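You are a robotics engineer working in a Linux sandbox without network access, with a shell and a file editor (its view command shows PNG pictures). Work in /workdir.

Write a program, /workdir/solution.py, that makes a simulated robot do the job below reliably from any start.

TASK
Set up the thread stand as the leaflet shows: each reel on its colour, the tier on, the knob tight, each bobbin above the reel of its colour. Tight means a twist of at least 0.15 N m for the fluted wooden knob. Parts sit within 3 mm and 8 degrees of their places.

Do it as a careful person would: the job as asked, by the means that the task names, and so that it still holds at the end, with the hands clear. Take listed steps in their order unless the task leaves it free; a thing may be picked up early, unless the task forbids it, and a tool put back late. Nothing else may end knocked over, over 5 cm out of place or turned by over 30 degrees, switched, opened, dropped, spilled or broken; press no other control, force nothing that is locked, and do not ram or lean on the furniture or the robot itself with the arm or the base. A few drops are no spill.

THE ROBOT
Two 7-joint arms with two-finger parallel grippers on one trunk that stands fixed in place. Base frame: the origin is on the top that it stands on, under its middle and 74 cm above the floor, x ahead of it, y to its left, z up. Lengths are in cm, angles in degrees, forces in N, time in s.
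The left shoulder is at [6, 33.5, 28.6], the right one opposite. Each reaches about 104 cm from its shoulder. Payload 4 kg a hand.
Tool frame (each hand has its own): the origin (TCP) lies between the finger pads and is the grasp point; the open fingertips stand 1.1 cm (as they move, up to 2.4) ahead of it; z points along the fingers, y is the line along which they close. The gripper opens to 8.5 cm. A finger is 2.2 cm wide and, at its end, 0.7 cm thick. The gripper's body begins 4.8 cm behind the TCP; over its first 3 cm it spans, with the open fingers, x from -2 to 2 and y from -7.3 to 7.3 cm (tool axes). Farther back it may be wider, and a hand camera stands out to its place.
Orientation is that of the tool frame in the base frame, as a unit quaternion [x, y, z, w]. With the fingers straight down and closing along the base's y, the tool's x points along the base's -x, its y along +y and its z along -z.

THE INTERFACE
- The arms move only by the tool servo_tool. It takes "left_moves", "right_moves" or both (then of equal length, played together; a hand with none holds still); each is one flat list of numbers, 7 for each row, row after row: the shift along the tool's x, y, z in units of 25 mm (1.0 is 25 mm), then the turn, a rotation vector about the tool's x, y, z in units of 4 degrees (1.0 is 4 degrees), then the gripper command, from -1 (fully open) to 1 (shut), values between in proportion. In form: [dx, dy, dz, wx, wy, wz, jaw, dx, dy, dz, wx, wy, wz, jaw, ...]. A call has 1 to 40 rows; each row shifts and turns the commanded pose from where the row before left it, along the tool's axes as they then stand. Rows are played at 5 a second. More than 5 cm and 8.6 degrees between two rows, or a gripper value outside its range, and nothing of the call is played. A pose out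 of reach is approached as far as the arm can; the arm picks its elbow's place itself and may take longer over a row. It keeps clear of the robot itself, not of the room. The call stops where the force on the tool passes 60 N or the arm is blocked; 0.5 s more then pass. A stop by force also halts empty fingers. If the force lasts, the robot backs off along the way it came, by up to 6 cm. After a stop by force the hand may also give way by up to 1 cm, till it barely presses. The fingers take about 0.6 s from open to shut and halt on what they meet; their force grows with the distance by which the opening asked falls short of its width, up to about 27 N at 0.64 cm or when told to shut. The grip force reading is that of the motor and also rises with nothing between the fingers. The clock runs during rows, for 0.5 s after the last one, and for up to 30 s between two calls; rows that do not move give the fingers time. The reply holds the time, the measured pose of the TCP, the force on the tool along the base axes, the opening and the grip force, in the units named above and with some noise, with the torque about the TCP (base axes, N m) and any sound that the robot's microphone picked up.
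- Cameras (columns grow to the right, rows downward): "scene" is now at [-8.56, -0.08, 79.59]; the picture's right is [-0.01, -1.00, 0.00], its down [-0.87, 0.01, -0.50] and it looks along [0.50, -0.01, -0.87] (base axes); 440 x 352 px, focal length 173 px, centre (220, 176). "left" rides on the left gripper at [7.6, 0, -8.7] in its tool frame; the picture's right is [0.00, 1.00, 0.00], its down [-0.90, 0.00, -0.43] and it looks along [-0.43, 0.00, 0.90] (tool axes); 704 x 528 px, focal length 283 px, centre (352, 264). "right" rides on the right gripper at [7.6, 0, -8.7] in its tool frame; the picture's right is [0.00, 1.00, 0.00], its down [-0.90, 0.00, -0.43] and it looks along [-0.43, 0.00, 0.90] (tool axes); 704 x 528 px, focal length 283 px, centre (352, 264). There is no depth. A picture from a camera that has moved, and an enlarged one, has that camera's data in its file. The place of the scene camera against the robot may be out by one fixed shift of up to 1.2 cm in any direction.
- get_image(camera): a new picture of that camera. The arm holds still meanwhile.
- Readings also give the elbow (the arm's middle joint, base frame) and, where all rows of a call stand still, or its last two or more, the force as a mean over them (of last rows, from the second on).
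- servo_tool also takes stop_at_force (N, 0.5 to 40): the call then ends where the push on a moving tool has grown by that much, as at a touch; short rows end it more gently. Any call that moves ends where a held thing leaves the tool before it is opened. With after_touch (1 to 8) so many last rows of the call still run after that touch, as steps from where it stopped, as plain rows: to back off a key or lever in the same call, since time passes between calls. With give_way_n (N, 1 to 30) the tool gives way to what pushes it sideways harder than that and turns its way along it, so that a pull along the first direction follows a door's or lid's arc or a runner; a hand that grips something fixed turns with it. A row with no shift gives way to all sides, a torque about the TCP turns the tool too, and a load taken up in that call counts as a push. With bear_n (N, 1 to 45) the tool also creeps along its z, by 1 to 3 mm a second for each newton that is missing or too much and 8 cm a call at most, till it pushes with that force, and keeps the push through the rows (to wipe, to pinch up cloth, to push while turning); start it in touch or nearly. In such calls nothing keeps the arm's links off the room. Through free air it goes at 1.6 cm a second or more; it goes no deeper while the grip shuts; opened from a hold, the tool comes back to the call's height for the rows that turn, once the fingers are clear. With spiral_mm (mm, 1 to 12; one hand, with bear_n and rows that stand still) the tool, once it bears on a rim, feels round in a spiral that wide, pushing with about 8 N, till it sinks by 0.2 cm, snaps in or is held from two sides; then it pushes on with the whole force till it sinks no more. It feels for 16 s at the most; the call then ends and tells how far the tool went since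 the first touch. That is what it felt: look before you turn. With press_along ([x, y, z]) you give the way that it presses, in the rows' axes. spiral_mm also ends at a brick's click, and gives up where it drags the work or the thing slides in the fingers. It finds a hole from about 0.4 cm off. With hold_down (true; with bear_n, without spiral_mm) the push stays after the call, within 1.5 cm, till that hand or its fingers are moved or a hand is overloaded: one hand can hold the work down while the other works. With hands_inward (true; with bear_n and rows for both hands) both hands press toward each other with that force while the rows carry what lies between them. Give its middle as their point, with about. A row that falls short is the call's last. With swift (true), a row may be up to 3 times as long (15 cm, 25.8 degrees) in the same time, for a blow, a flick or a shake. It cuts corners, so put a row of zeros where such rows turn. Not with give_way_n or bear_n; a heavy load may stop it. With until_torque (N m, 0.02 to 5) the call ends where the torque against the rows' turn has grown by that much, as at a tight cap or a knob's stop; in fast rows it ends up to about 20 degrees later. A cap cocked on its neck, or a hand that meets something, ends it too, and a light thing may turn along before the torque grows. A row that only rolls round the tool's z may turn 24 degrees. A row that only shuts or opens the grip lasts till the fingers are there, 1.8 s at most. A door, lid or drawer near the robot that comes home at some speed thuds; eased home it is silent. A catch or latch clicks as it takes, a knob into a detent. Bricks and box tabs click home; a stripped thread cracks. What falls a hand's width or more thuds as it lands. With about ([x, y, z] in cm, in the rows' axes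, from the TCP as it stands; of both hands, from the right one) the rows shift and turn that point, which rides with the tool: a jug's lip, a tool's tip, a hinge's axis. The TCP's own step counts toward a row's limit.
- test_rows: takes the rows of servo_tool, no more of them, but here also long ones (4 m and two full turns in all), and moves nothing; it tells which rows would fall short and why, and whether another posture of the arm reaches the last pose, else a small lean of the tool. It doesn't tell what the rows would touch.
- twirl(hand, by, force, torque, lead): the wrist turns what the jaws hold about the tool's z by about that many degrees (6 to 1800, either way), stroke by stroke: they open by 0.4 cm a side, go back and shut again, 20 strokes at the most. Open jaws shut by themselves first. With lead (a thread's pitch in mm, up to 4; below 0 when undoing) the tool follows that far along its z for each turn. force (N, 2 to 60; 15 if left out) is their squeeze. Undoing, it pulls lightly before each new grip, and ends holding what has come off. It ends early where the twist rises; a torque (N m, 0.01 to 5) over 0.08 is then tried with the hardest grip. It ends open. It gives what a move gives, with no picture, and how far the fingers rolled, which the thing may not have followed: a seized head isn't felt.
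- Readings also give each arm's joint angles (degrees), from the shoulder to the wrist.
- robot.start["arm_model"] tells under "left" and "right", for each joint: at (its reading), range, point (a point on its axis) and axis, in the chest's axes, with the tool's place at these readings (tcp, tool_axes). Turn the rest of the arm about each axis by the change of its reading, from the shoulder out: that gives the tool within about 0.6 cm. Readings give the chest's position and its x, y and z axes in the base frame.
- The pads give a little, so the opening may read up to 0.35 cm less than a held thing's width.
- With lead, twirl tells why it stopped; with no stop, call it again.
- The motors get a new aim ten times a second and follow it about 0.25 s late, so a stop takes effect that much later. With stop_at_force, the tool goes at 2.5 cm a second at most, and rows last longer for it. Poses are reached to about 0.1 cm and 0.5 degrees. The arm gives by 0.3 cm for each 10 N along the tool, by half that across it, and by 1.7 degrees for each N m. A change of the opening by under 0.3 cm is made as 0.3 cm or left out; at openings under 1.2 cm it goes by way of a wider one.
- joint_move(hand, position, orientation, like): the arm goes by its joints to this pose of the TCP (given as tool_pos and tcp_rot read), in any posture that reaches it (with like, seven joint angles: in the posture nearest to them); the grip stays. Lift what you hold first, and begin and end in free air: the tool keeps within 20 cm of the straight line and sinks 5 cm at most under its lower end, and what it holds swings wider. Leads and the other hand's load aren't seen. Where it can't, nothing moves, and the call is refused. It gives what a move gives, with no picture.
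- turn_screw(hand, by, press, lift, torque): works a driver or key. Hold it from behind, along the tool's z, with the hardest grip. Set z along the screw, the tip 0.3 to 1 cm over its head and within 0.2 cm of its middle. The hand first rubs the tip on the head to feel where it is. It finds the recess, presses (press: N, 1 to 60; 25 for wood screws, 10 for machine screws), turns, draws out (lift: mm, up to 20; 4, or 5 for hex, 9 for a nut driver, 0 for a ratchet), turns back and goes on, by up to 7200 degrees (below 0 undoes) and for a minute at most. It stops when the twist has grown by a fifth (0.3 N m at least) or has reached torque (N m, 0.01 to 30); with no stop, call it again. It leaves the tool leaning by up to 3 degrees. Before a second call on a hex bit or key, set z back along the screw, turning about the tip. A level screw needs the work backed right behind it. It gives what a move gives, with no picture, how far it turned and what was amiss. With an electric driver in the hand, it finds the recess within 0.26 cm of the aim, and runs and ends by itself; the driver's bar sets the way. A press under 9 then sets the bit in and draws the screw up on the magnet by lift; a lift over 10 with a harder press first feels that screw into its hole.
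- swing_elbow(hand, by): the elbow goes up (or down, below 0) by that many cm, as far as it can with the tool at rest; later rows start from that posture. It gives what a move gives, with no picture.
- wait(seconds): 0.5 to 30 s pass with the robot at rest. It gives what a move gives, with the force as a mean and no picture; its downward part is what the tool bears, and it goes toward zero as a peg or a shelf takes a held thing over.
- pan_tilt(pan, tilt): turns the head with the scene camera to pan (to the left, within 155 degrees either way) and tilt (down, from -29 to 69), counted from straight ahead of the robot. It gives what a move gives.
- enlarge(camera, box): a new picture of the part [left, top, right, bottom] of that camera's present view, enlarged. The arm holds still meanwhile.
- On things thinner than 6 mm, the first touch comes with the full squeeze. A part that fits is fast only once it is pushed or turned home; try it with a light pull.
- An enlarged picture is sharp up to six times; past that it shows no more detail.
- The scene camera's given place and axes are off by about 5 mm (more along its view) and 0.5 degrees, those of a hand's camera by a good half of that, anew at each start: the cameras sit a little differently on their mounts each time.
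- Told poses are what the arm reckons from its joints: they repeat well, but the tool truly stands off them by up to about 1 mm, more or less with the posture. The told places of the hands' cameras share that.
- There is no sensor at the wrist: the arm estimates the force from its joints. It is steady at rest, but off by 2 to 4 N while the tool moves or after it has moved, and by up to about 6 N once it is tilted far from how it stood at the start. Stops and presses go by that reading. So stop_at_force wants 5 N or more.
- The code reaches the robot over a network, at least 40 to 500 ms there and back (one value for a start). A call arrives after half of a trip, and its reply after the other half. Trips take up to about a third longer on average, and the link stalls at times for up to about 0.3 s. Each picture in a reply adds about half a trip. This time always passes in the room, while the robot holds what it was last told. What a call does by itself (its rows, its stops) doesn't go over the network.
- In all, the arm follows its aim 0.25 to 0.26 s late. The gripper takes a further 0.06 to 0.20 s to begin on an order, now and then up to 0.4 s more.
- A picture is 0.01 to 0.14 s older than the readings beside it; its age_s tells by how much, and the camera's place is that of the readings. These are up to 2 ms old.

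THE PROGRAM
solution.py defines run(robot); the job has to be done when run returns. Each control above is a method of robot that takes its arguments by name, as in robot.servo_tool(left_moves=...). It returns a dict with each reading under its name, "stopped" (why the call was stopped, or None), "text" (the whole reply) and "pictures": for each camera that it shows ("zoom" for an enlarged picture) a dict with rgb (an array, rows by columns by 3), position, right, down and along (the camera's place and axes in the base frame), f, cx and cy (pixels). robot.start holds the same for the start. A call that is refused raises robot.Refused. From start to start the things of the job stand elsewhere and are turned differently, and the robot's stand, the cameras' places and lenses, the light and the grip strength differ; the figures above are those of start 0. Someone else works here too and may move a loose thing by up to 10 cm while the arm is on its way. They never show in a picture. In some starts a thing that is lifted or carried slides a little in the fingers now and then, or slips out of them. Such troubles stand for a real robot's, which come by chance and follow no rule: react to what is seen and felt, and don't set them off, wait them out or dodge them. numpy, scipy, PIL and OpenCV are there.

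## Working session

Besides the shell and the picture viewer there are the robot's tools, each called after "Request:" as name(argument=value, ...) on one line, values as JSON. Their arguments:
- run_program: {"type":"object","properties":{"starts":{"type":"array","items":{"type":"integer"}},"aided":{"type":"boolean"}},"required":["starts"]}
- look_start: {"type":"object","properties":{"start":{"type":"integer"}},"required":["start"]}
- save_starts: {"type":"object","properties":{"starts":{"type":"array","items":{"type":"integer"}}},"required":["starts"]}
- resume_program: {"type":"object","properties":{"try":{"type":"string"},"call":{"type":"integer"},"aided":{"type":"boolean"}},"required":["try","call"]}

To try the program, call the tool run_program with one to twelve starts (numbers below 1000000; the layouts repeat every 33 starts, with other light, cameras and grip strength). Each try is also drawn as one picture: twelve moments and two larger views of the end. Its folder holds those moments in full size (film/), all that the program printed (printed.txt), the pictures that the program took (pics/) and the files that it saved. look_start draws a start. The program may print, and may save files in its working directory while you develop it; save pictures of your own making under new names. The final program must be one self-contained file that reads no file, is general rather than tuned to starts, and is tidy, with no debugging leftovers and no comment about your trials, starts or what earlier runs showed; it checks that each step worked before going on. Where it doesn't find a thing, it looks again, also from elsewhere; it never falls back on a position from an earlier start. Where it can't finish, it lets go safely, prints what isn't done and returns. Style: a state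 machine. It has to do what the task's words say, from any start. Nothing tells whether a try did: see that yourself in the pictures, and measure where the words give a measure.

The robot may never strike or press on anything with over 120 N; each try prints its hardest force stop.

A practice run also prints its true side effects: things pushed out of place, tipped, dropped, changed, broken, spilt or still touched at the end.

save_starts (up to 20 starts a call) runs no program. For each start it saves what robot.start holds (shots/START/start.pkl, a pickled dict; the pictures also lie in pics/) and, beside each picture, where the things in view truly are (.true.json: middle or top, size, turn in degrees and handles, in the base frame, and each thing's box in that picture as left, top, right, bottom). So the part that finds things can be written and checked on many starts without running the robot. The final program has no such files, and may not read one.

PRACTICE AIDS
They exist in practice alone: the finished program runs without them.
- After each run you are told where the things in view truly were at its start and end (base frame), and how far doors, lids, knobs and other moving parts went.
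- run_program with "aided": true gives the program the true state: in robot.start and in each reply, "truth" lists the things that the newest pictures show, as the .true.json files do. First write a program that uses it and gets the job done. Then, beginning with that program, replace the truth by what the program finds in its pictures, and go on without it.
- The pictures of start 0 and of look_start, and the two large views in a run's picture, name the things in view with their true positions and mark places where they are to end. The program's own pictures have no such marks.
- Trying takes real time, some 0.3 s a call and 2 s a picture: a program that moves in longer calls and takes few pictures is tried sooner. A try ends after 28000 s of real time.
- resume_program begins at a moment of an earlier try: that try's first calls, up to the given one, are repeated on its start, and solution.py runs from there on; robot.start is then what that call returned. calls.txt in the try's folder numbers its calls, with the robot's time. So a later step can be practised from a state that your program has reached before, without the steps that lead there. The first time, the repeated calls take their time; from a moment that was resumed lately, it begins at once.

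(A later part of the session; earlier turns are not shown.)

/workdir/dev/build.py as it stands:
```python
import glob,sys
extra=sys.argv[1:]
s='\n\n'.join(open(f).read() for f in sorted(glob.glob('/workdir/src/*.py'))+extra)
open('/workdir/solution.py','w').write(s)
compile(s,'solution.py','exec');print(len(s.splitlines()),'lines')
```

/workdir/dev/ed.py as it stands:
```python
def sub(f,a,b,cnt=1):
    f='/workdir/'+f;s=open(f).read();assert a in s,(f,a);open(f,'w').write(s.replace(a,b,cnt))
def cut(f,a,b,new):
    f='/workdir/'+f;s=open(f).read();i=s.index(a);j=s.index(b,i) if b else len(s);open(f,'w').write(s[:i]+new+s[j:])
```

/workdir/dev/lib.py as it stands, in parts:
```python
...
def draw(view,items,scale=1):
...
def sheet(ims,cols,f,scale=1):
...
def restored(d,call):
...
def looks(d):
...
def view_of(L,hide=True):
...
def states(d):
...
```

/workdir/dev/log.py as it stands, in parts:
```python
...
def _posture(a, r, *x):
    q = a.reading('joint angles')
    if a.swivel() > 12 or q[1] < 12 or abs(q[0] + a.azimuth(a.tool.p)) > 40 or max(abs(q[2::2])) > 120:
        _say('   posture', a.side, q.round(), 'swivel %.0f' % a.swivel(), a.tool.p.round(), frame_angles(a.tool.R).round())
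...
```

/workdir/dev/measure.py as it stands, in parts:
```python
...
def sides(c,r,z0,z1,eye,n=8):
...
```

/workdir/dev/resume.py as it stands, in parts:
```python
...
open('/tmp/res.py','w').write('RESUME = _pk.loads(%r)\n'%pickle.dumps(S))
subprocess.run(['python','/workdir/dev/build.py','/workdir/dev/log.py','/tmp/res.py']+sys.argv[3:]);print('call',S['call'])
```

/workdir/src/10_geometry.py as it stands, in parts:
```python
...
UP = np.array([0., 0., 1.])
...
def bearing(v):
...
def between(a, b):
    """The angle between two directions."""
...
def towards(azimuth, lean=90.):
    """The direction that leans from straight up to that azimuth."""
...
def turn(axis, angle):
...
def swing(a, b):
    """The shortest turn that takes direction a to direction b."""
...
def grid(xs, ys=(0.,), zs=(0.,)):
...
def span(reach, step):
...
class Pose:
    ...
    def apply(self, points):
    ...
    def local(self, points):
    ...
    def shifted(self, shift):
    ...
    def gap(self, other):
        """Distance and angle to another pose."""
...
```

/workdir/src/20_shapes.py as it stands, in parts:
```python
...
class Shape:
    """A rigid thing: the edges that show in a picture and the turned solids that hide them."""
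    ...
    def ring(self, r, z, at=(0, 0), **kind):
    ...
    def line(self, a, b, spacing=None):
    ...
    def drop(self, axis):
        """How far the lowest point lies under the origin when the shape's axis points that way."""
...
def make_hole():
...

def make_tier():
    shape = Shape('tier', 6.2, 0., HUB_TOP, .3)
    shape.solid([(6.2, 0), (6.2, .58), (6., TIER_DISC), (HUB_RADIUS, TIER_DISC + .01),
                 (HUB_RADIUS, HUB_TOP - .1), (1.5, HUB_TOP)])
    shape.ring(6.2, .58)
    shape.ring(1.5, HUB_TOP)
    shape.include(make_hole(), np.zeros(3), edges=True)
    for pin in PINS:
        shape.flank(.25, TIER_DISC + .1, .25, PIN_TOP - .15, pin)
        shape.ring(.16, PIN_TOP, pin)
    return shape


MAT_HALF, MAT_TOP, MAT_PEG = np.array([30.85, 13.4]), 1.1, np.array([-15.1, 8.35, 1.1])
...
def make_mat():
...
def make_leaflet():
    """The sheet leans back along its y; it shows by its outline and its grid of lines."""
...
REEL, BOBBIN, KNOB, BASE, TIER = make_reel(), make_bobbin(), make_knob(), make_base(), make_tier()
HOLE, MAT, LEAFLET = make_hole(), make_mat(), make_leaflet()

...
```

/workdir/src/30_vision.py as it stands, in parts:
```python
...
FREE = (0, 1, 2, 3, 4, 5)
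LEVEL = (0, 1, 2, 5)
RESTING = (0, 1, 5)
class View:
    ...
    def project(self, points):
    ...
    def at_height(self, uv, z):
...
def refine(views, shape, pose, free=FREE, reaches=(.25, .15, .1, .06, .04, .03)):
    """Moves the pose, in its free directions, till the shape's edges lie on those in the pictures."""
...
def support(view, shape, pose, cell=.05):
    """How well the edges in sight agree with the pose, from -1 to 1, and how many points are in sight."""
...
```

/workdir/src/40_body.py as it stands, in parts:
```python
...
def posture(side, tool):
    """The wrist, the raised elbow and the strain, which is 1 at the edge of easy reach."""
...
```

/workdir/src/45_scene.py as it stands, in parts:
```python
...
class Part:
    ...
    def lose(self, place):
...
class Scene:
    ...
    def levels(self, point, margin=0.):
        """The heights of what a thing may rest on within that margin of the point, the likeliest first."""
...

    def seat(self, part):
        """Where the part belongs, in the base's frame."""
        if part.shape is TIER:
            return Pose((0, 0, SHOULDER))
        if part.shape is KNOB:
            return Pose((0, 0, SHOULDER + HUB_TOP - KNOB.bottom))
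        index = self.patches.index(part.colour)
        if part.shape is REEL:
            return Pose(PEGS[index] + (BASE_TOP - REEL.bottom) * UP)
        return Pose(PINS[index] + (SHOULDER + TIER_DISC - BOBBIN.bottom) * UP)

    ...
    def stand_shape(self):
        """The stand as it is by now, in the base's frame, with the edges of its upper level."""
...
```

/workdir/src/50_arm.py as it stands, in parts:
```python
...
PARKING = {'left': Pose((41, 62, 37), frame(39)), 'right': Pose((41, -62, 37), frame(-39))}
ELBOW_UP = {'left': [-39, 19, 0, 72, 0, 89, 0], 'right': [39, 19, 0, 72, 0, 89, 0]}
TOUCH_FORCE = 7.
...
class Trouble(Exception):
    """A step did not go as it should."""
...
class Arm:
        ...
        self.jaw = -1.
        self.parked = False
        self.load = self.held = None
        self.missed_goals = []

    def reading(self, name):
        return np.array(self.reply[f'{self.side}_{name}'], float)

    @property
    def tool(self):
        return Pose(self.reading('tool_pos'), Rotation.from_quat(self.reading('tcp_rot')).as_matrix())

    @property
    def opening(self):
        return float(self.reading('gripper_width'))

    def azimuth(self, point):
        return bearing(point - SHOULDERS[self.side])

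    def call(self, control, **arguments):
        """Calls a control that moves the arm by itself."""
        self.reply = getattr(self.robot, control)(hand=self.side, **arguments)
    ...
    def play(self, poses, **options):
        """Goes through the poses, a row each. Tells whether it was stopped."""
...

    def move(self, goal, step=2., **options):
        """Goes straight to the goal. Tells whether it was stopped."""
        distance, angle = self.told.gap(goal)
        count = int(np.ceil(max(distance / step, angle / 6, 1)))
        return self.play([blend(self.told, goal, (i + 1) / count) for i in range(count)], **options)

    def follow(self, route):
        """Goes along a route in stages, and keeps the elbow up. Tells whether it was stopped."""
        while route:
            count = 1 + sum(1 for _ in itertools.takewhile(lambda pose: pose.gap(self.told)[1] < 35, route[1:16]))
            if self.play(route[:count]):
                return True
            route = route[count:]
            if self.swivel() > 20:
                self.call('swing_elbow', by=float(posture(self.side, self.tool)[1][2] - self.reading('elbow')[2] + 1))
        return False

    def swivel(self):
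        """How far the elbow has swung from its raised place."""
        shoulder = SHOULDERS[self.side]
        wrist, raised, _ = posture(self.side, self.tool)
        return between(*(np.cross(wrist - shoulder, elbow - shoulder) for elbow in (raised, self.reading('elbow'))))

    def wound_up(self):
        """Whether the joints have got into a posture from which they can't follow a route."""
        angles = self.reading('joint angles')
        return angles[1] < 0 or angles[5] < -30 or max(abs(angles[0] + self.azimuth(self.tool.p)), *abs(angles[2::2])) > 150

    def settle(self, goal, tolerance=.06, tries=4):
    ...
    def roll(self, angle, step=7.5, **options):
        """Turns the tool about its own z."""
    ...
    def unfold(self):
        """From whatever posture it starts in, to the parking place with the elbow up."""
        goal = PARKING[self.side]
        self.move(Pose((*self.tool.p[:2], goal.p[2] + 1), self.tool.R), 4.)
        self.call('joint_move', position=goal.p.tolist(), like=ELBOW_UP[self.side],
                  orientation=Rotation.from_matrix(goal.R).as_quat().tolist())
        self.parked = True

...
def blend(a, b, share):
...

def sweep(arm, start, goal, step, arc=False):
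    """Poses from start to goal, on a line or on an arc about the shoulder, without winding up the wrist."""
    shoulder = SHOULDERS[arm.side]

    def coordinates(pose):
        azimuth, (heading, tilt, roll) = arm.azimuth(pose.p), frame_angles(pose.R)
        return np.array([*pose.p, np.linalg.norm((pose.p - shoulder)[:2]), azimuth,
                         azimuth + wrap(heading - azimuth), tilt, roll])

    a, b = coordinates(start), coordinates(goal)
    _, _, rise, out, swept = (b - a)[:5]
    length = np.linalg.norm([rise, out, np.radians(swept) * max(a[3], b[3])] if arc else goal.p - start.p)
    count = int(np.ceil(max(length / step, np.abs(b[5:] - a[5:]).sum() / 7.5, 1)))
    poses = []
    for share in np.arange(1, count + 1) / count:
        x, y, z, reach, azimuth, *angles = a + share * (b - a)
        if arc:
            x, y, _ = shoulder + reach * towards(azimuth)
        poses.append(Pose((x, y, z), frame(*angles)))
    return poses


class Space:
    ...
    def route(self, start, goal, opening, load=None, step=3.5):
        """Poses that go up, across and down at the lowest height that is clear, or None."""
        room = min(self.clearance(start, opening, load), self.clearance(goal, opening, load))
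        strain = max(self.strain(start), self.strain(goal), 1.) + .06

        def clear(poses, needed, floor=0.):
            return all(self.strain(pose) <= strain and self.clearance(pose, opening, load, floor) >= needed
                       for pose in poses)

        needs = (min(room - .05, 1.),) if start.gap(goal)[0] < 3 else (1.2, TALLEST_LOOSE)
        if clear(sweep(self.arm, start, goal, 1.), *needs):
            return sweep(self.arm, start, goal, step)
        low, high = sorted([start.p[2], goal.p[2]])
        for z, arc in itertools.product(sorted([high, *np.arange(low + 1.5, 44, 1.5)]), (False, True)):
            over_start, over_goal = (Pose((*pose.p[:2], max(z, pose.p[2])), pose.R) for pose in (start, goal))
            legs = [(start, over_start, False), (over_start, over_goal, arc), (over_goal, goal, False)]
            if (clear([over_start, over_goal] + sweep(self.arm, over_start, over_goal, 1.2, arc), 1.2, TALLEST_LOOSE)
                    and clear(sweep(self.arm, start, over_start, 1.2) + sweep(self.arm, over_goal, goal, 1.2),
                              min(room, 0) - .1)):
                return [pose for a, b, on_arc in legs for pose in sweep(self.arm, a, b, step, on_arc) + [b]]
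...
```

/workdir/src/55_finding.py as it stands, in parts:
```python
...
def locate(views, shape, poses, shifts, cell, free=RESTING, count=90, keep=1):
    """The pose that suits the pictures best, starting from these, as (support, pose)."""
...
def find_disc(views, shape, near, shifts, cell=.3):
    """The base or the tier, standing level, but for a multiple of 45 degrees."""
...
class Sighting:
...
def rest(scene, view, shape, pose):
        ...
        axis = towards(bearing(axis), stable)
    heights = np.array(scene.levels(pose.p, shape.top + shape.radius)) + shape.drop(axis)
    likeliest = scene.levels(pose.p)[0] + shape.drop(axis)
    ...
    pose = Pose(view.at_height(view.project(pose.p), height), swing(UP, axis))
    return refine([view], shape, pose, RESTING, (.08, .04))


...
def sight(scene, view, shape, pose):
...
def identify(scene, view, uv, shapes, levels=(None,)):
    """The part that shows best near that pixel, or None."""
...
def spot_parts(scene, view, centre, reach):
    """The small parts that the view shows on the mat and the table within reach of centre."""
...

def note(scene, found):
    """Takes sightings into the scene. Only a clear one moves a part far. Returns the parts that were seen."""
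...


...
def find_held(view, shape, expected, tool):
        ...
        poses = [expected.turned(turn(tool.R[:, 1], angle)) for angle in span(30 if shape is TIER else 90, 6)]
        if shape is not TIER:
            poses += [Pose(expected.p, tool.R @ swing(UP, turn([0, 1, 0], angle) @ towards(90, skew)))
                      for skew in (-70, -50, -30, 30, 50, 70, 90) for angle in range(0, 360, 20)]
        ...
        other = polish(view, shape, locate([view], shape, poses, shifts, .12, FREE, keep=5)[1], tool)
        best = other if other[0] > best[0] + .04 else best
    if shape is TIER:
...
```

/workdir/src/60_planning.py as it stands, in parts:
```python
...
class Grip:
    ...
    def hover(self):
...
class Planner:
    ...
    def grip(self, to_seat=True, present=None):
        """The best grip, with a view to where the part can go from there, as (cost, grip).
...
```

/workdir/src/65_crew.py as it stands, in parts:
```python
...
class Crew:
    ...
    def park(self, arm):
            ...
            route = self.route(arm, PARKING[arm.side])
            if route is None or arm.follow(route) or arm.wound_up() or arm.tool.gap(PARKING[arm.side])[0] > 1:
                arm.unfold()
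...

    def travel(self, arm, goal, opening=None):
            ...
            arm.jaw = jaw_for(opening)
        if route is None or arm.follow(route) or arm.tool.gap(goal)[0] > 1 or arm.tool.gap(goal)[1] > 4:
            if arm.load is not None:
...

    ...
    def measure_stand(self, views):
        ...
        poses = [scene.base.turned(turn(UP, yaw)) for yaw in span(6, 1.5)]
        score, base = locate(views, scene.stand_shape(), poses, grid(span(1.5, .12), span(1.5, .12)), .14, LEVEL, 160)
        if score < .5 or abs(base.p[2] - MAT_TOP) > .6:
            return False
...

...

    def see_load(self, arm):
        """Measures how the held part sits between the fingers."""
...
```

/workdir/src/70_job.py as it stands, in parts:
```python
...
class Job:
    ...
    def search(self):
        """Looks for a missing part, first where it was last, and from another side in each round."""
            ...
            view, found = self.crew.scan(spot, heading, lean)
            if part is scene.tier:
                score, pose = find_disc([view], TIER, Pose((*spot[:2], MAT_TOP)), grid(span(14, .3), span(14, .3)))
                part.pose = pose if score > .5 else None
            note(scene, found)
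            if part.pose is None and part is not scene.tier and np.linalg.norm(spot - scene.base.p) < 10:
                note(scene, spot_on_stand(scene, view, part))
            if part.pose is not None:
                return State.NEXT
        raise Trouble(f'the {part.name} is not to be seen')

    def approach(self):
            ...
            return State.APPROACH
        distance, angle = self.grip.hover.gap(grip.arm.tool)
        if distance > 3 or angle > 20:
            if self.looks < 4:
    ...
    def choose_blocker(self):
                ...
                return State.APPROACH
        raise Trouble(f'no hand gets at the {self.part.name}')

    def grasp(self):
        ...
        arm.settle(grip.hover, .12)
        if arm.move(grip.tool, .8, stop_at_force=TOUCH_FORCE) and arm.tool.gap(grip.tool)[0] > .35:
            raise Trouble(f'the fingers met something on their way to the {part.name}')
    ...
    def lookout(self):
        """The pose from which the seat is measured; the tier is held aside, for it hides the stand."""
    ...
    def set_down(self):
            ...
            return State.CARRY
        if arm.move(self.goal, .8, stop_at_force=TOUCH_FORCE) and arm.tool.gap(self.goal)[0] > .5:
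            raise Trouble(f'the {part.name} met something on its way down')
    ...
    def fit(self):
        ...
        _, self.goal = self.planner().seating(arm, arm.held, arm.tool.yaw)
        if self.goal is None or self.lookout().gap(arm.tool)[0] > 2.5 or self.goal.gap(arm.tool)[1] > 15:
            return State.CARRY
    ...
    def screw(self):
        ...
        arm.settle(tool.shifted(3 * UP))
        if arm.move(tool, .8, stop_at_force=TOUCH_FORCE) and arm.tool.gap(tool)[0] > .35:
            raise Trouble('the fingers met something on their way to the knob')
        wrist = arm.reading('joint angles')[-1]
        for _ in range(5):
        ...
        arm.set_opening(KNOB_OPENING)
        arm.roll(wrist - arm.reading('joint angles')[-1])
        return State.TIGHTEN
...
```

View /workdir/v/a.png

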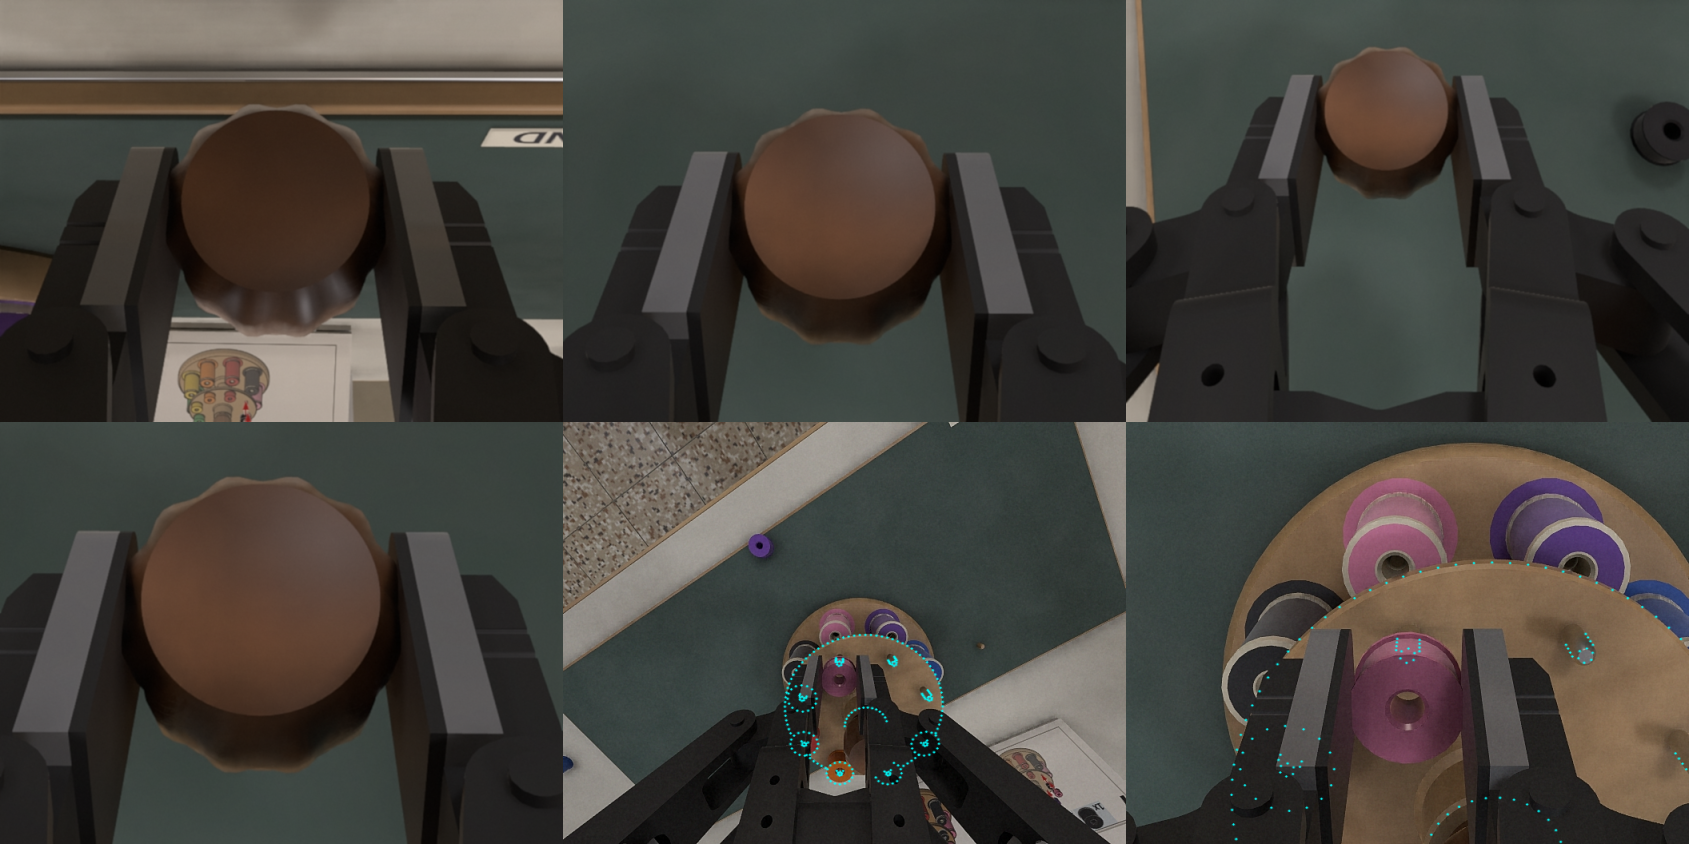

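```bash
cd /workdir && cat > /tmp/e3.py <<'EOF'
exec(open('/workdir/dev/ed.py').read())
# mirrored joints
sub('src/50_arm.py', "ELBOW_UP = {'left': [-39, 19, 0, 72, 0, 89, 0], 'right': [39, 19, 0, 72, 0, 89, 0]}", "ELBOW_UP = [-39, 19, 0, 72, 0, 89, 0]")
sub('src/50_arm.py', "like=ELBOW_UP[self.side]", "like=ELBOW_UP")
sub('src/50_arm.py', """    def azimuth(self, point):""", """    @property
    def joints(self):
        \"\"\"The joint angles, with those that turn about a link counted the same way round for both arms.\"\"\"
        return self.reading('joint angles') * (1 if self.side == 'left' else (-1) ** np.arange(1, 8))

    def azimuth(self, point):""")
sub('src/50_arm.py', """        angles = self.reading('joint angles')
        return angles[1] < 0 or angles[5] < -30 or max(abs(angles[0] + self.azimuth(self.tool.p)), *abs(angles[2::2])) > 150
""", """        joints = self.joints
        turns = abs(joints[::2] + [self.azimuth(self.tool.p), 0, 0, 0])
        return joints[1] < 0 or joints[5] < -30 or (turns > [100, 120, 140, 168]).any()
""")
sub('src/70_job.py', "wrist = arm.reading('joint angles')[-1]", "wrist = arm.joints[-1]")
sub('src/70_job.py', "arm.roll(wrist - arm.reading('joint angles')[-1])", "arm.roll(wrist - arm.joints[-1])")
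sub('dev/log.py', "    q = a.reading('joint angles')\n    if a.swivel() > 12 or q[1] < 12 or abs(q[0] + a.azimuth(a.tool.p)) > 40 or max(abs(q[2::2])) > 120:", "    q = a.joints\n    if a.swivel() > 20 or q[1] < 9 or abs(q[0] + a.azimuth(a.tool.p)) > 60 or max(abs(q[2::2])) > 140:")
cut('src/50_arm.py', "    def move(self, goal", "    def swivel(", '''    def move(self, goal, step=2., **options):
        """Goes straight to the goal. Tells whether it was stopped."""
        return self.play(line(self.told, goal, step), **options)

    def follow(self, route):
        """Goes along a route in stages, and keeps the elbow up. Tells whether it was stopped or fell short."""
        while route:
            stage = [route[0], *itertools.takewhile(lambda pose: pose.gap(route[0])[1] < 30, route[1:16])]
            if self.play(line(self.told, stage[0], 4.8, 8.3) + stage[1:]) or not self.is_at(stage[-1], 1., 4):
                return True
            route = route[len(stage):]
            if self.swivel() > 20:
                self.call('swing_elbow', by=float(posture(self.side, self.tool)[1][2] - self.reading('elbow')[2] + 1))
        return False

    def is_at(self, goal, distance, angle=3):
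        return bool(np.all(np.less(self.tool.gap(goal), (distance, angle))))

''')
sub('src/50_arm.py', """def sweep(arm, start""", """def line(start, goal, step, turn_step=6.):
    distance, angle = start.gap(goal)
    count = int(np.ceil(max(distance / step, angle / turn_step, 1)))
    return [blend(start, goal, (i + 1) / count) for i in range(count)]


def sweep(arm, start""")
sub('src/65_crew.py', "arm.follow(route) or arm.wound_up() or arm.tool.gap(PARKING[arm.side])[0] > 1:", "arm.follow(route) or arm.wound_up():")
sub('src/65_crew.py', "if route is None or arm.follow(route) or arm.tool.gap(goal)[0] > 1 or arm.tool.gap(goal)[1] > 4:", "if route is None or arm.follow(route):")
sub('src/70_job.py', "and arm.tool.gap(grip.tool)[0] > .35:", "and not arm.is_at(grip.tool, .35):")
sub('src/70_job.py', "and arm.tool.gap(self.goal)[0] > .5:", "and not arm.is_at(self.goal, .5):")
sub('src/70_job.py', "and arm.tool.gap(tool)[0] > .35:", "and not arm.is_at(tool, .35):")
sub('src/70_job.py', "if self.goal is None or self.lookout().gap(arm.tool)[0] > 2.5 or self.goal.gap(arm.tool)[1] > 15:", "if self.goal is None or not arm.is_at(self.lookout(), 2.5, 15):")
sub('src/70_job.py', """        distance, angle = self.grip.hover.gap(grip.arm.tool)
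        if distance > 3 or angle > 20:""", """        if not grip.arm.is_at(self.grip.hover, 3, 20):""")
# slanted routes
cut('src/50_arm.py', "        for z, arc in itertools.product(sorted(", "            legs = ", """        for z, arc, caps in itertools.product(sorted([high, *np.arange(low + 1.5, 44, 1.5)]), (False, True),
                                              ((99, 99), (6, 99), (99, 6))):
            over_start, over_goal = (pose.shifted(np.clip(z - pose.p[2], 0, cap) * UP)
                                     for pose, cap in zip((start, goal), caps))
""")
# the stand
cut('src/65_crew.py', "        score, base = locate(views, scene.stand_shape(), poses", "        if score < .5 or abs(base", """        score, base = max((locate(views, scene.stand_shape(), poses, grid(span(reach, .12), span(reach, .12)), .14,
                                  LEVEL, 160) for reach in (.2, 1.5)), key=first)
""")
# held parts
sub('src/55_finding.py', "        if shape is not TIER:\n            poses += [Pose(expected.p", "        if shape is BOBBIN or abs(expected.axis @ tool.R[:, 1]) > .35:\n            poses += [Pose(expected.p")
sub('src/55_finding.py', "        best = other if other[0] > best[0] + .04 else best", "        best = other if other[0] > best[0] + .04 + .04 * other[1].gap(expected)[0] else best")
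# resting
cut('src/55_finding.py', "    heights = np.array(scene.levels(pose.p, shape.top", "    return refine([view], shape, pose, RESTING, (.08, .04))", """    options = []
    for rank, level in enumerate(scene.levels(pose.p, shape.top + shape.radius)):
        laid = Pose(view.at_height(view.project(pose.p), level + shape.drop(axis)), swing(UP, axis))
        doubt = .01 * distance * (rank > 0) + 3 * max(scene.depth_in_mat(laid.apply(shape.body)) - .2, 0)
        options.append((abs(laid.p[2] - pose.p[2]) + doubt, laid))
    _, laid = min(options, key=first)
    if abs(laid.p[2] - pose.p[2]) > .2 + .025 * distance and scene.depth_in_mat(pose.apply(shape.body)) < .4:
        return Pose(pose.p, laid.R)
""")
sub('src/55_finding.py', "    return refine([view], shape, pose, RESTING, (.08, .04))", "    return refine([view], shape, laid, RESTING, (.08, .04))")
sub('src/45_scene.py', "    def seat(self, part):", """    def depth_in_mat(self, points):
        return float((np.append(MAT_HALF, MAT_TOP) - abs(self.mat.local(points))).min(1).max())

    def seat(self, part):""")
# the tier
sub('src/20_shapes.py', "def make_tier():", """def make_rim():
    shape = Shape('rim', spacing=.4)
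    shape.ring(6.2, .58)
    return shape


def make_tier():""")
sub('src/20_shapes.py', "HOLE, MAT, LEAFLET = make_hole(), make_mat(), make_leaflet()", "HOLE, RIM, MAT, LEAFLET = make_hole(), make_rim(), make_mat(), make_leaflet()")
sub('src/55_finding.py', "def note(scene, found):", '''def cone(*rings):
    """Turns that tip an upright axis over by each ring's lean, to so many sides."""
    return [np.eye(3)] + [swing(UP, towards(azimuth, lean)) for lean, count in rings
                          for azimuth in np.arange(count) * 360 / count]


def spot_tier(view, centre, reach):
    """The tier, which may lean on something: first by its rim, then by its hole and its pins."""
    rims = [Pose(view.at_height(view.project(centre), z), R)
            for z in MAT_TOP + np.arange(0, 10, 1.5) for R in cone((22, 6), (40, 8))]
    found = []
    for _, rim in search([view], RIM, rims, grid(span(reach, .4), span(reach, .4)), .4, 48)[:4]:
        rim = refine([view], RIM, rim, FREE, (.6, .4, .25, .15, .1))
        if support(view, RIM, rim)[0] > .45 and all(rim.gap(entry.pose)[0] > 1 for entry in found):
            poses = [Pose(rim.p, R @ rim.R @ turn(UP, yaw)) for R in cone((7, 6), (14, 10)) for yaw in range(0, 90, 9)]
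            _, pose = locate([view], TIER, poses, grid(span(.3, .1), span(.3, .1)), .15, FREE, 200, 4)
            score = (support(view, RIM, pose)[0] + support(view, HOLE, pose)[0]) / 2
            found.append(Sighting(TIER, '', pose, score, 100 * score))
    return [entry for entry in found if entry.score > .55]


def note(scene, found):''')
cut('src/65_crew.py', "        if part is scene.tier:\n            score, pose = find_disc([view], TIER, part.pose", "    def see_load(", """        if part is scene.tier:
            own = spot_tier(view, place, 4)
        else:
            level = place[2] - part.shape.drop(part.pose.axis)
            own = [sight(scene, view, part.shape, part.pose),
                   identify(scene, view, view.project(place), (part.shape,), [level])]
        own = [entry for entry in own if entry is not None and entry.colour == part.colour]
        return part in note(scene, own + spot_parts(scene, view, place, 8))

""")
cut('src/70_job.py', "            if part is scene.tier:\n                score, pose = find_disc", "            if part.pose is None and part is not", """            note(scene, found + (spot_tier(view, spot, 14) if part is scene.tier else []))
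""")
sub('src/70_job.py', """        raise Trouble(f'no hand gets at the {self.part.name}')""", """        self.part.lose(self.part.pose.p)
        raise Trouble(f'no hand gets at the {self.part.name}')""")
EOF
python /tmp/e3.py && cat > /tmp/t.py <<'EOF'
exec(open('/workdir/dev/lib.py').read())
for d in sys.argv[1:]:
    L=looks(d);S=states(d)
    for i,(c,st,n) in enumerate(S[:-1]):
        if n=='tier' and st in('APPROACH','SEARCH') and c<345:
            sc,_=restored(d,c)
            for k in [k for k in sorted(L) if c<k<=S[i+1][0]][:5]:
                v=view_of(L[k]);t=time.time()
                r=spot_tier(v,sc.tier.pose.p,4) if st=='APPROACH' else spot_tier(v,v.at_height(v.size/2,1.),14)
                print(d[5:],k,st[:3],'%.1fs'%(time.time()-t),[('%.2f'%e.score,e.pose.p.round(2),round(e.pose.lean,1),round(bearing(e.pose.axis)),round(e.pose.yaw%90,1)) for e in r])
EOF
python /tmp/t.py runs/019_start{0,1,2,5,6,9} runs/018_start{3,4,7} | sed 's/array//g'
```

```text
019_start0 251 APP 0.2s [('0.98', ([66.71, 26.93,  1.12]), 0.3, 83, 47.5)]
019_start0 264 SEA 0.5s []
019_start0 266 SEA 0.5s [('0.84', ([57.4 , 22.12,  2.2 ]), 9.3, 74, 56.6)]
019_start0 268 SEA 0.4s []
019_start0 277 SEA 0.3s []
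019_start0 280 SEA 0.4s []
019_start0 302 SEA 0.5s [('0.95', ([57.37, 22.16,  2.06]), 8.5, 72, 56.7)]
019_start0 304 SEA 0.6s [('0.87', ([57.36, 22.19,  2.01]), 8.5, 73, 63.0)]
019_start0 307 SEA 0.5s [('0.93', ([57.37, 22.19,  2.08]), 8.8, 72, 56.9)]
019_start0 309 SEA 0.3s []
019_start0 311 SEA 0.5s [('0.92', ([57.47, 22.18,  2.21]), 7.9, 79, 56.8)]
019_start0 330 SEA 0.6s [('0.79', ([57.39, 22.11,  2.68]), 8.6, 59, 56.7)]
019_start0 332 SEA 0.4s [('0.92', ([57.43, 22.14,  2.06]), 9.3, 76, 56.7)]
019_start0 334 SEA 0.7s [('0.90', ([57.4 , 22.18,  2.13]), 9.2, 74, 56.8), ('0.91', ([57.4 , 22.18,  2.13]), 9.2, 74, 56.8), ('0.58', ([57.31, 21.03,  4.55]), 11.6, 57, 62.2)]
019_start0 336 SEA 0.4s []
019_start0 338 SEA 0.5s []
019_start1 288 APP 0.2s []
019_start1 291 SEA 0.4s [('0.96', ([51.3 , 26.48,  1.04]), 0.5, 92, 38.8)]
019_start1 293 SEA 0.6s [('0.94', ([51.33, 26.51,  1.04]), 0.5, 65, 38.8)]
019_start1 295 SEA 0.5s []
019_start1 297 SEA 0.5s []
019_start1 299 SEA 0.7s [('0.95', ([51.35, 26.41,  1.04]), 0.7, 133, 38.7), ('0.95', ([51.35, 26.41,  1.04]), 0.7, 135, 38.7)]
019_start1 319 SEA 0.6s [('0.97', ([51.11, 26.51,  1.03]), 0.8, 67, 38.8)]
019_start1 326 APP 0.3s []
019_start2 227 APP 0.3s [('0.96', ([46.36, 14.46,  1.05]), 0.8, -162, 89.7)]
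019_start5 208 APP 0.3s []
019_start6 223 APP 0.2s [('0.98', ([66.23, 19.22,  1.12]), 0.3, 141, 47.8)]
019_start9 216 APP 0.3s [('0.98', ([46.29, 24.54,  1.03]), 0.6, -147, 89.7)]
018_start3 194 APP 0.2s [('0.98', ([46.4 , 29.49,  1.05]), 0.6, -167, 0.1)]
018_start4 189 APP 0.2s [('0.98', ([46.59, 44.45,  1.06]), 0.5, -166, 0.2)]
018_start7 219 APP 0.2s [('0.98', ([46.36, 14.51,  1.09]), 0.4, -134, 90.0)]
```

```bash
cd /workdir && cat > /tmp/t2.py <<'EOF'
exec(open('/workdir/dev/lib.py').read())
ims=[]
for d,k,reach in (('runs/019_start0',264,14),('runs/019_start1',326,4),('runs/019_start5',208,4),('runs/019_start1',295,14)):
    view=view_of(looks(d)[k]);sc,_=restored(d,k);centre=sc.tier.pose.p if reach==4 else view.at_height(view.size/2,1.)
    rims = [Pose(view.at_height(view.project(centre), z), R) for z in MAT_TOP + np.arange(0, 10, 1.5) for R in cone((22, 6), (40, 8))]
    its=[]
    for s, rim in search([view], RIM, rims, grid(span(reach, .4), span(reach, .4)), .4, 48)[:7]:
        r2 = refine([view], RIM, rim, FREE, (.6, .4, .25, .15, .1));its.append((RIM,r2))
        print(k,'%.2f'%s,rim.p,round(rim.lean),'->',r2.p,round(r2.lean),'%.2f'%support(view,RIM,r2)[0])
    ims.append(draw(view,its[:3]))
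sheet(ims,2,'v/a.png',.8)
EOF
python /tmp/t2.py
```

```text
264 0.65 [55.675 20.585  4.1  ] 0 -> [55.83  20.682  3.982] 7 0.46
264 0.64 [47.715 11.146  2.6  ] 40 -> [47.762 10.73   2.716] 41 0.59
264 0.63 [55.234 19.223  5.6  ] 0 -> [55.341 19.348  5.151] 3 0.39
264 0.61 [47.275 10.985  4.1  ] 40 -> [47.237 11.148  4.294] 39 0.41
264 0.60 [56.034 21.223  5.6  ] 22 -> [56.106 21.474  5.141] 20 0.29
264 0.58 [49.675 12.985  4.1  ] 40 -> [49.486 12.987  4.071] 39 0.47
264 0.58 [54.834 20.423  5.6  ] 22 -> [54.914 20.384  5.504] 14 0.42
326 0.88 [51.914 27.295  1.1  ] 40 -> [51.931 27.008  0.698] 41 0.98
326 0.88 [51.514 26.495  1.1  ] 0 -> [51.288 26.505  1.   ] 0 0.97
326 0.78 [51.914 26.495  1.1  ] 22 -> [51.123 26.49   0.971] 4 0.74
326 0.77 [51.514 26.895  1.1  ] 22 -> [51.805 26.93   0.81 ] 38 0.73
326 0.72 [51.114 26.895  1.1  ] 22 -> [51.289 26.506  1.002] 0 0.98
326 0.66 [51.994 26.472  2.6  ] 22 -> [51.428 26.503  1.422] 5 0.69
326 0.65 [52.314 26.495  1.1  ] 40 -> [51.93  27.008  0.695] 41 0.98
208 0.87 [64.284 26.022  1.1  ] 40 -> [64.169 26.044  0.702] 42 0.98
208 0.87 [64.284 26.822  1.1  ] 0 -> [64.281 26.849  1.013] 0 0.98
208 0.77 [64.284 26.422  1.1  ] 22 -> [64.281 26.851  1.016] 0 0.97
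208 0.76 [63.884 26.022  1.1  ] 22 -> [64.169 26.044  0.7  ] 42 0.97
208 0.75 [63.884 26.822  1.1  ] 22 -> [64.281 26.849  1.015] 0 0.98
208 0.69 [63.884 26.022  1.1  ] 40 -> [64.168 26.043  0.703] 42 0.98
208 0.65 [64.593 26.619  2.6  ] 22 -> [64.181 26.81   1.96 ] 7 0.57
295 0.67 [46.054  7.482  5.6  ] 40 -> [46.072  7.558  5.153] 39 0.43
295 0.66 [46.015  7.818  7.1  ] 40 -> [46.249  7.723  6.632] 36 0.40
295 0.63 [47.537  7.689 10.1  ] 40 -> [47.722  7.478  9.746] 40 0.53
295 0.61 [29.372 18.076  1.1  ] 40 -> [29.244 18.423  0.96 ] 38 0.43
295 0.61 [47.137  6.889 10.1  ] 0 -> [47.28   6.876 10.395] 8 0.54
295 0.61 [46.094  7.147  4.1  ] 40 -> [46.139  7.172  3.911] 38 0.48
295 0.61 [46.572  6.476  1.1  ] 22 -> [46.937  6.363  1.048] 25 0.48
```

View /workdir/v/a.png

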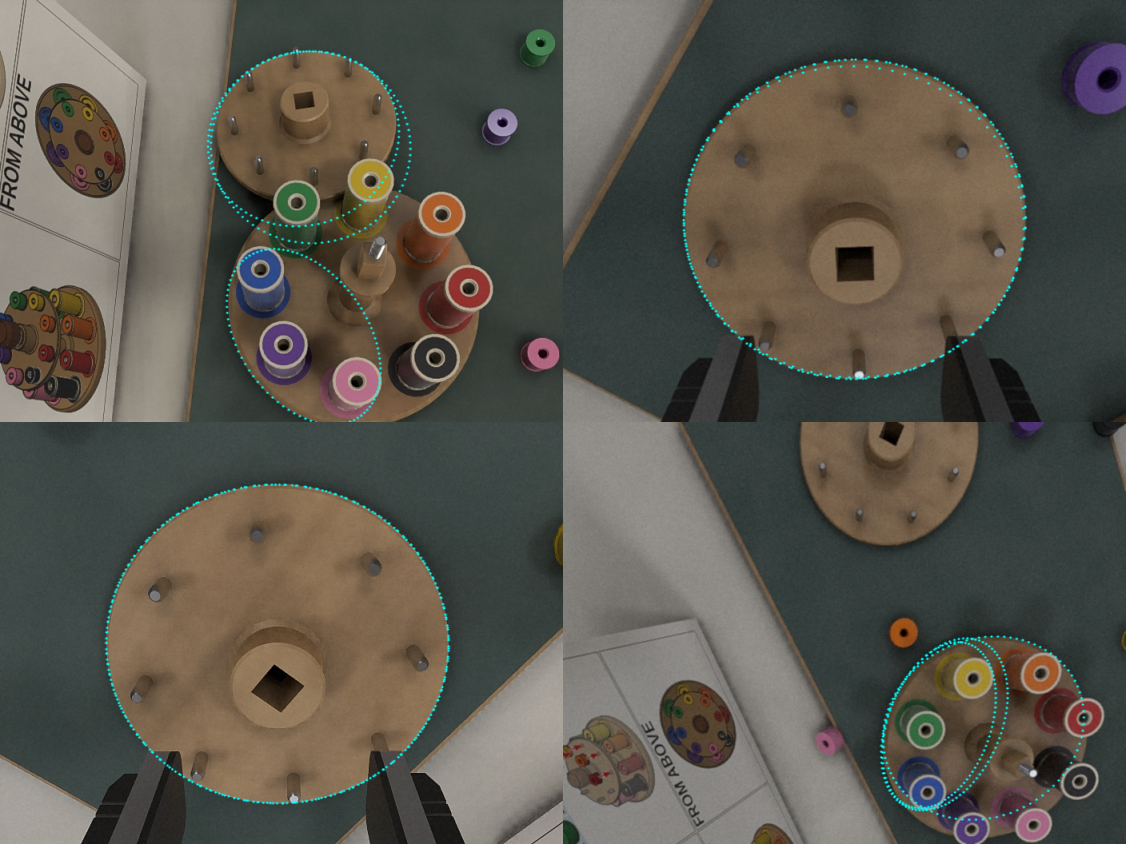

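```bash
cd /workdir && cat > /tmp/e4.py <<'EOF'
exec(open('/workdir/dev/ed.py').read())
cut('src/55_finding.py', "    rims = [Pose(view.at_height(view.project(centre), z), R)", "def note(", '''    rims = [Pose(view.at_height(view.project(centre), level + TIER.drop(R[:, 2])), R)
            for level in (0, MAT_TOP, 2.5, 4, 5.5, 7, 8.6, 10.5) for R in cone((10, 6), (22, 8), (38, 10))]
    rims = [refine([view], RIM, rim, FREE, (.4, .25, .15, .1))
            for _, rim in search([view], RIM, rims, grid(span(reach, .3), span(reach, .3)), .3, 48)[:24]]
    found, tried = [], []
    for rim in sorted(rims, key=lambda rim: -support(view, RIM, rim)[0])[:8]:
        if all(np.linalg.norm(rim.p - other.p) > 1 or between(rim.axis, other.axis) > 10 for other in tried):
            tried.append(rim)
            poses = [Pose(rim.p, R @ rim.R @ turn(UP, yaw)) for R in cone((6, 6)) for yaw in range(0, 90, 5)]
            _, pose = locate([view], TIER, poses, grid(span(.3, .1), span(.3, .1)), .15, FREE, 200, 4)
            score = (support(view, RIM, pose)[0] + support(view, HOLE, pose)[0]) / 2
            found.append(Sighting(TIER, '', pose, score, 100 * score))
    return [entry for entry in found if entry.score > .62]


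''')
EOF
python /tmp/e4.py; python /tmp/t.py runs/019_start{0,1,5} runs/018_start3 | sed 's/array//g'
```

```text
019_start0 251 APP 0.3s [('0.98', ([66.71, 26.93,  1.12]), 0.3, 84, 47.5)]
019_start0 264 SEA 1.4s [('0.76', ([57.32, 22.08,  2.3 ]), 9.0, 71, 56.7), ('0.76', ([57.3 , 22.07,  2.32]), 9.0, 71, 56.7)]
019_start0 266 SEA 1.2s [('0.85', ([57.39, 22.12,  2.21]), 9.3, 74, 57.0), ('0.85', ([57.38, 22.11,  2.23]), 9.3, 74, 57.0)]
019_start0 268 SEA 1.1s []
019_start0 277 SEA 1.3s []
019_start0 280 SEA 1.1s [('0.79', ([57.47, 22.08,  2.03]), 7.9, 75, 56.7), ('0.68', ([57.76, 21.04,  3.04]), 10.6, 85, 56.2), ('0.62', ([57.21, 23.13,  1.05]), 4.8, 55, 58.6)]
019_start0 302 SEA 0.8s [('0.95', ([57.37, 22.16,  2.06]), 8.5, 72, 56.8)]
019_start0 304 SEA 0.8s [('0.93', ([57.37, 22.2 ,  2.04]), 8.2, 72, 56.8)]
019_start0 307 SEA 0.9s [('0.85', ([57.37, 22.19,  2.08]), 8.9, 72, 61.4), ('0.93', ([57.37, 22.19,  2.08]), 8.9, 72, 56.9)]
019_start0 309 SEA 1.2s []
019_start0 311 SEA 0.9s [('0.92', ([57.47, 22.18,  2.21]), 7.9, 79, 56.7)]
019_start0 330 SEA 0.9s [('0.94', ([57.45, 22.14,  2.09]), 9.4, 75, 56.7)]
019_start0 332 SEA 1.0s [('0.92', ([57.43, 22.15,  2.06]), 9.3, 76, 56.9)]
019_start0 334 SEA 1.0s [('0.90', ([57.4 , 22.19,  2.11]), 9.2, 74, 56.8)]
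019_start0 336 SEA 1.5s []
019_start0 338 SEA 1.1s []
019_start1 288 APP 0.9s []
019_start1 291 SEA 1.0s [('0.94', ([51.3 , 26.48,  1.06]), 0.7, 59, 38.8)]
019_start1 293 SEA 1.0s [('0.95', ([51.33, 26.51,  1.04]), 0.5, 65, 38.8)]
019_start1 295 SEA 1.5s []
019_start1 297 SEA 1.3s [('0.93', ([51.4 , 26.49,  1.07]), 1.0, 133, 38.8)]
019_start1 299 SEA 0.9s [('0.95', ([51.35, 26.41,  1.04]), 0.7, 134, 38.7)]
019_start1 319 SEA 0.9s [('0.97', ([51.11, 26.51,  1.03]), 0.8, 67, 38.8)]
019_start1 326 APP 0.3s [('0.98', ([51.29, 26.51,  1.06]), 0.6, -154, 38.8)]
019_start5 208 APP 0.3s [('0.98', ([64.28, 26.85,  1.06]), 0.4, 99, 45.1)]
018_start3 194 APP 0.3s [('0.98', ([46.4 , 29.49,  1.05]), 0.6, -167, 0.1)]
```

```bash
cd /workdir && python dev/build.py dev/log.py; for f in runs/01[5-9]_start*/log.txt; do awk -v f=$f '/^#[0-9]+ /{s=$0} /left the tool/{print f, s, $1,$2,$3,$4,$5,$6}' $f; done | cut -c1-120; ls runs | wc -l; grep -h "slid\|slide" runs/01[89]*/log.txt | head -3
```

```text
2171 lines
runs/018_start7/log.txt #71 CARRY yellow reel #73 servo_tool: stopped in row 9
runs/018_start7/log.txt #194 CARRY blue reel #196 servo_tool: stopped in row 6
runs/019_start0/log.txt #255 CARRY tier #257 servo_tool: stopped in row 9
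runs/019_start9/log.txt #240 CARRY knob #242 servo_tool: stopped in row 5
49
```

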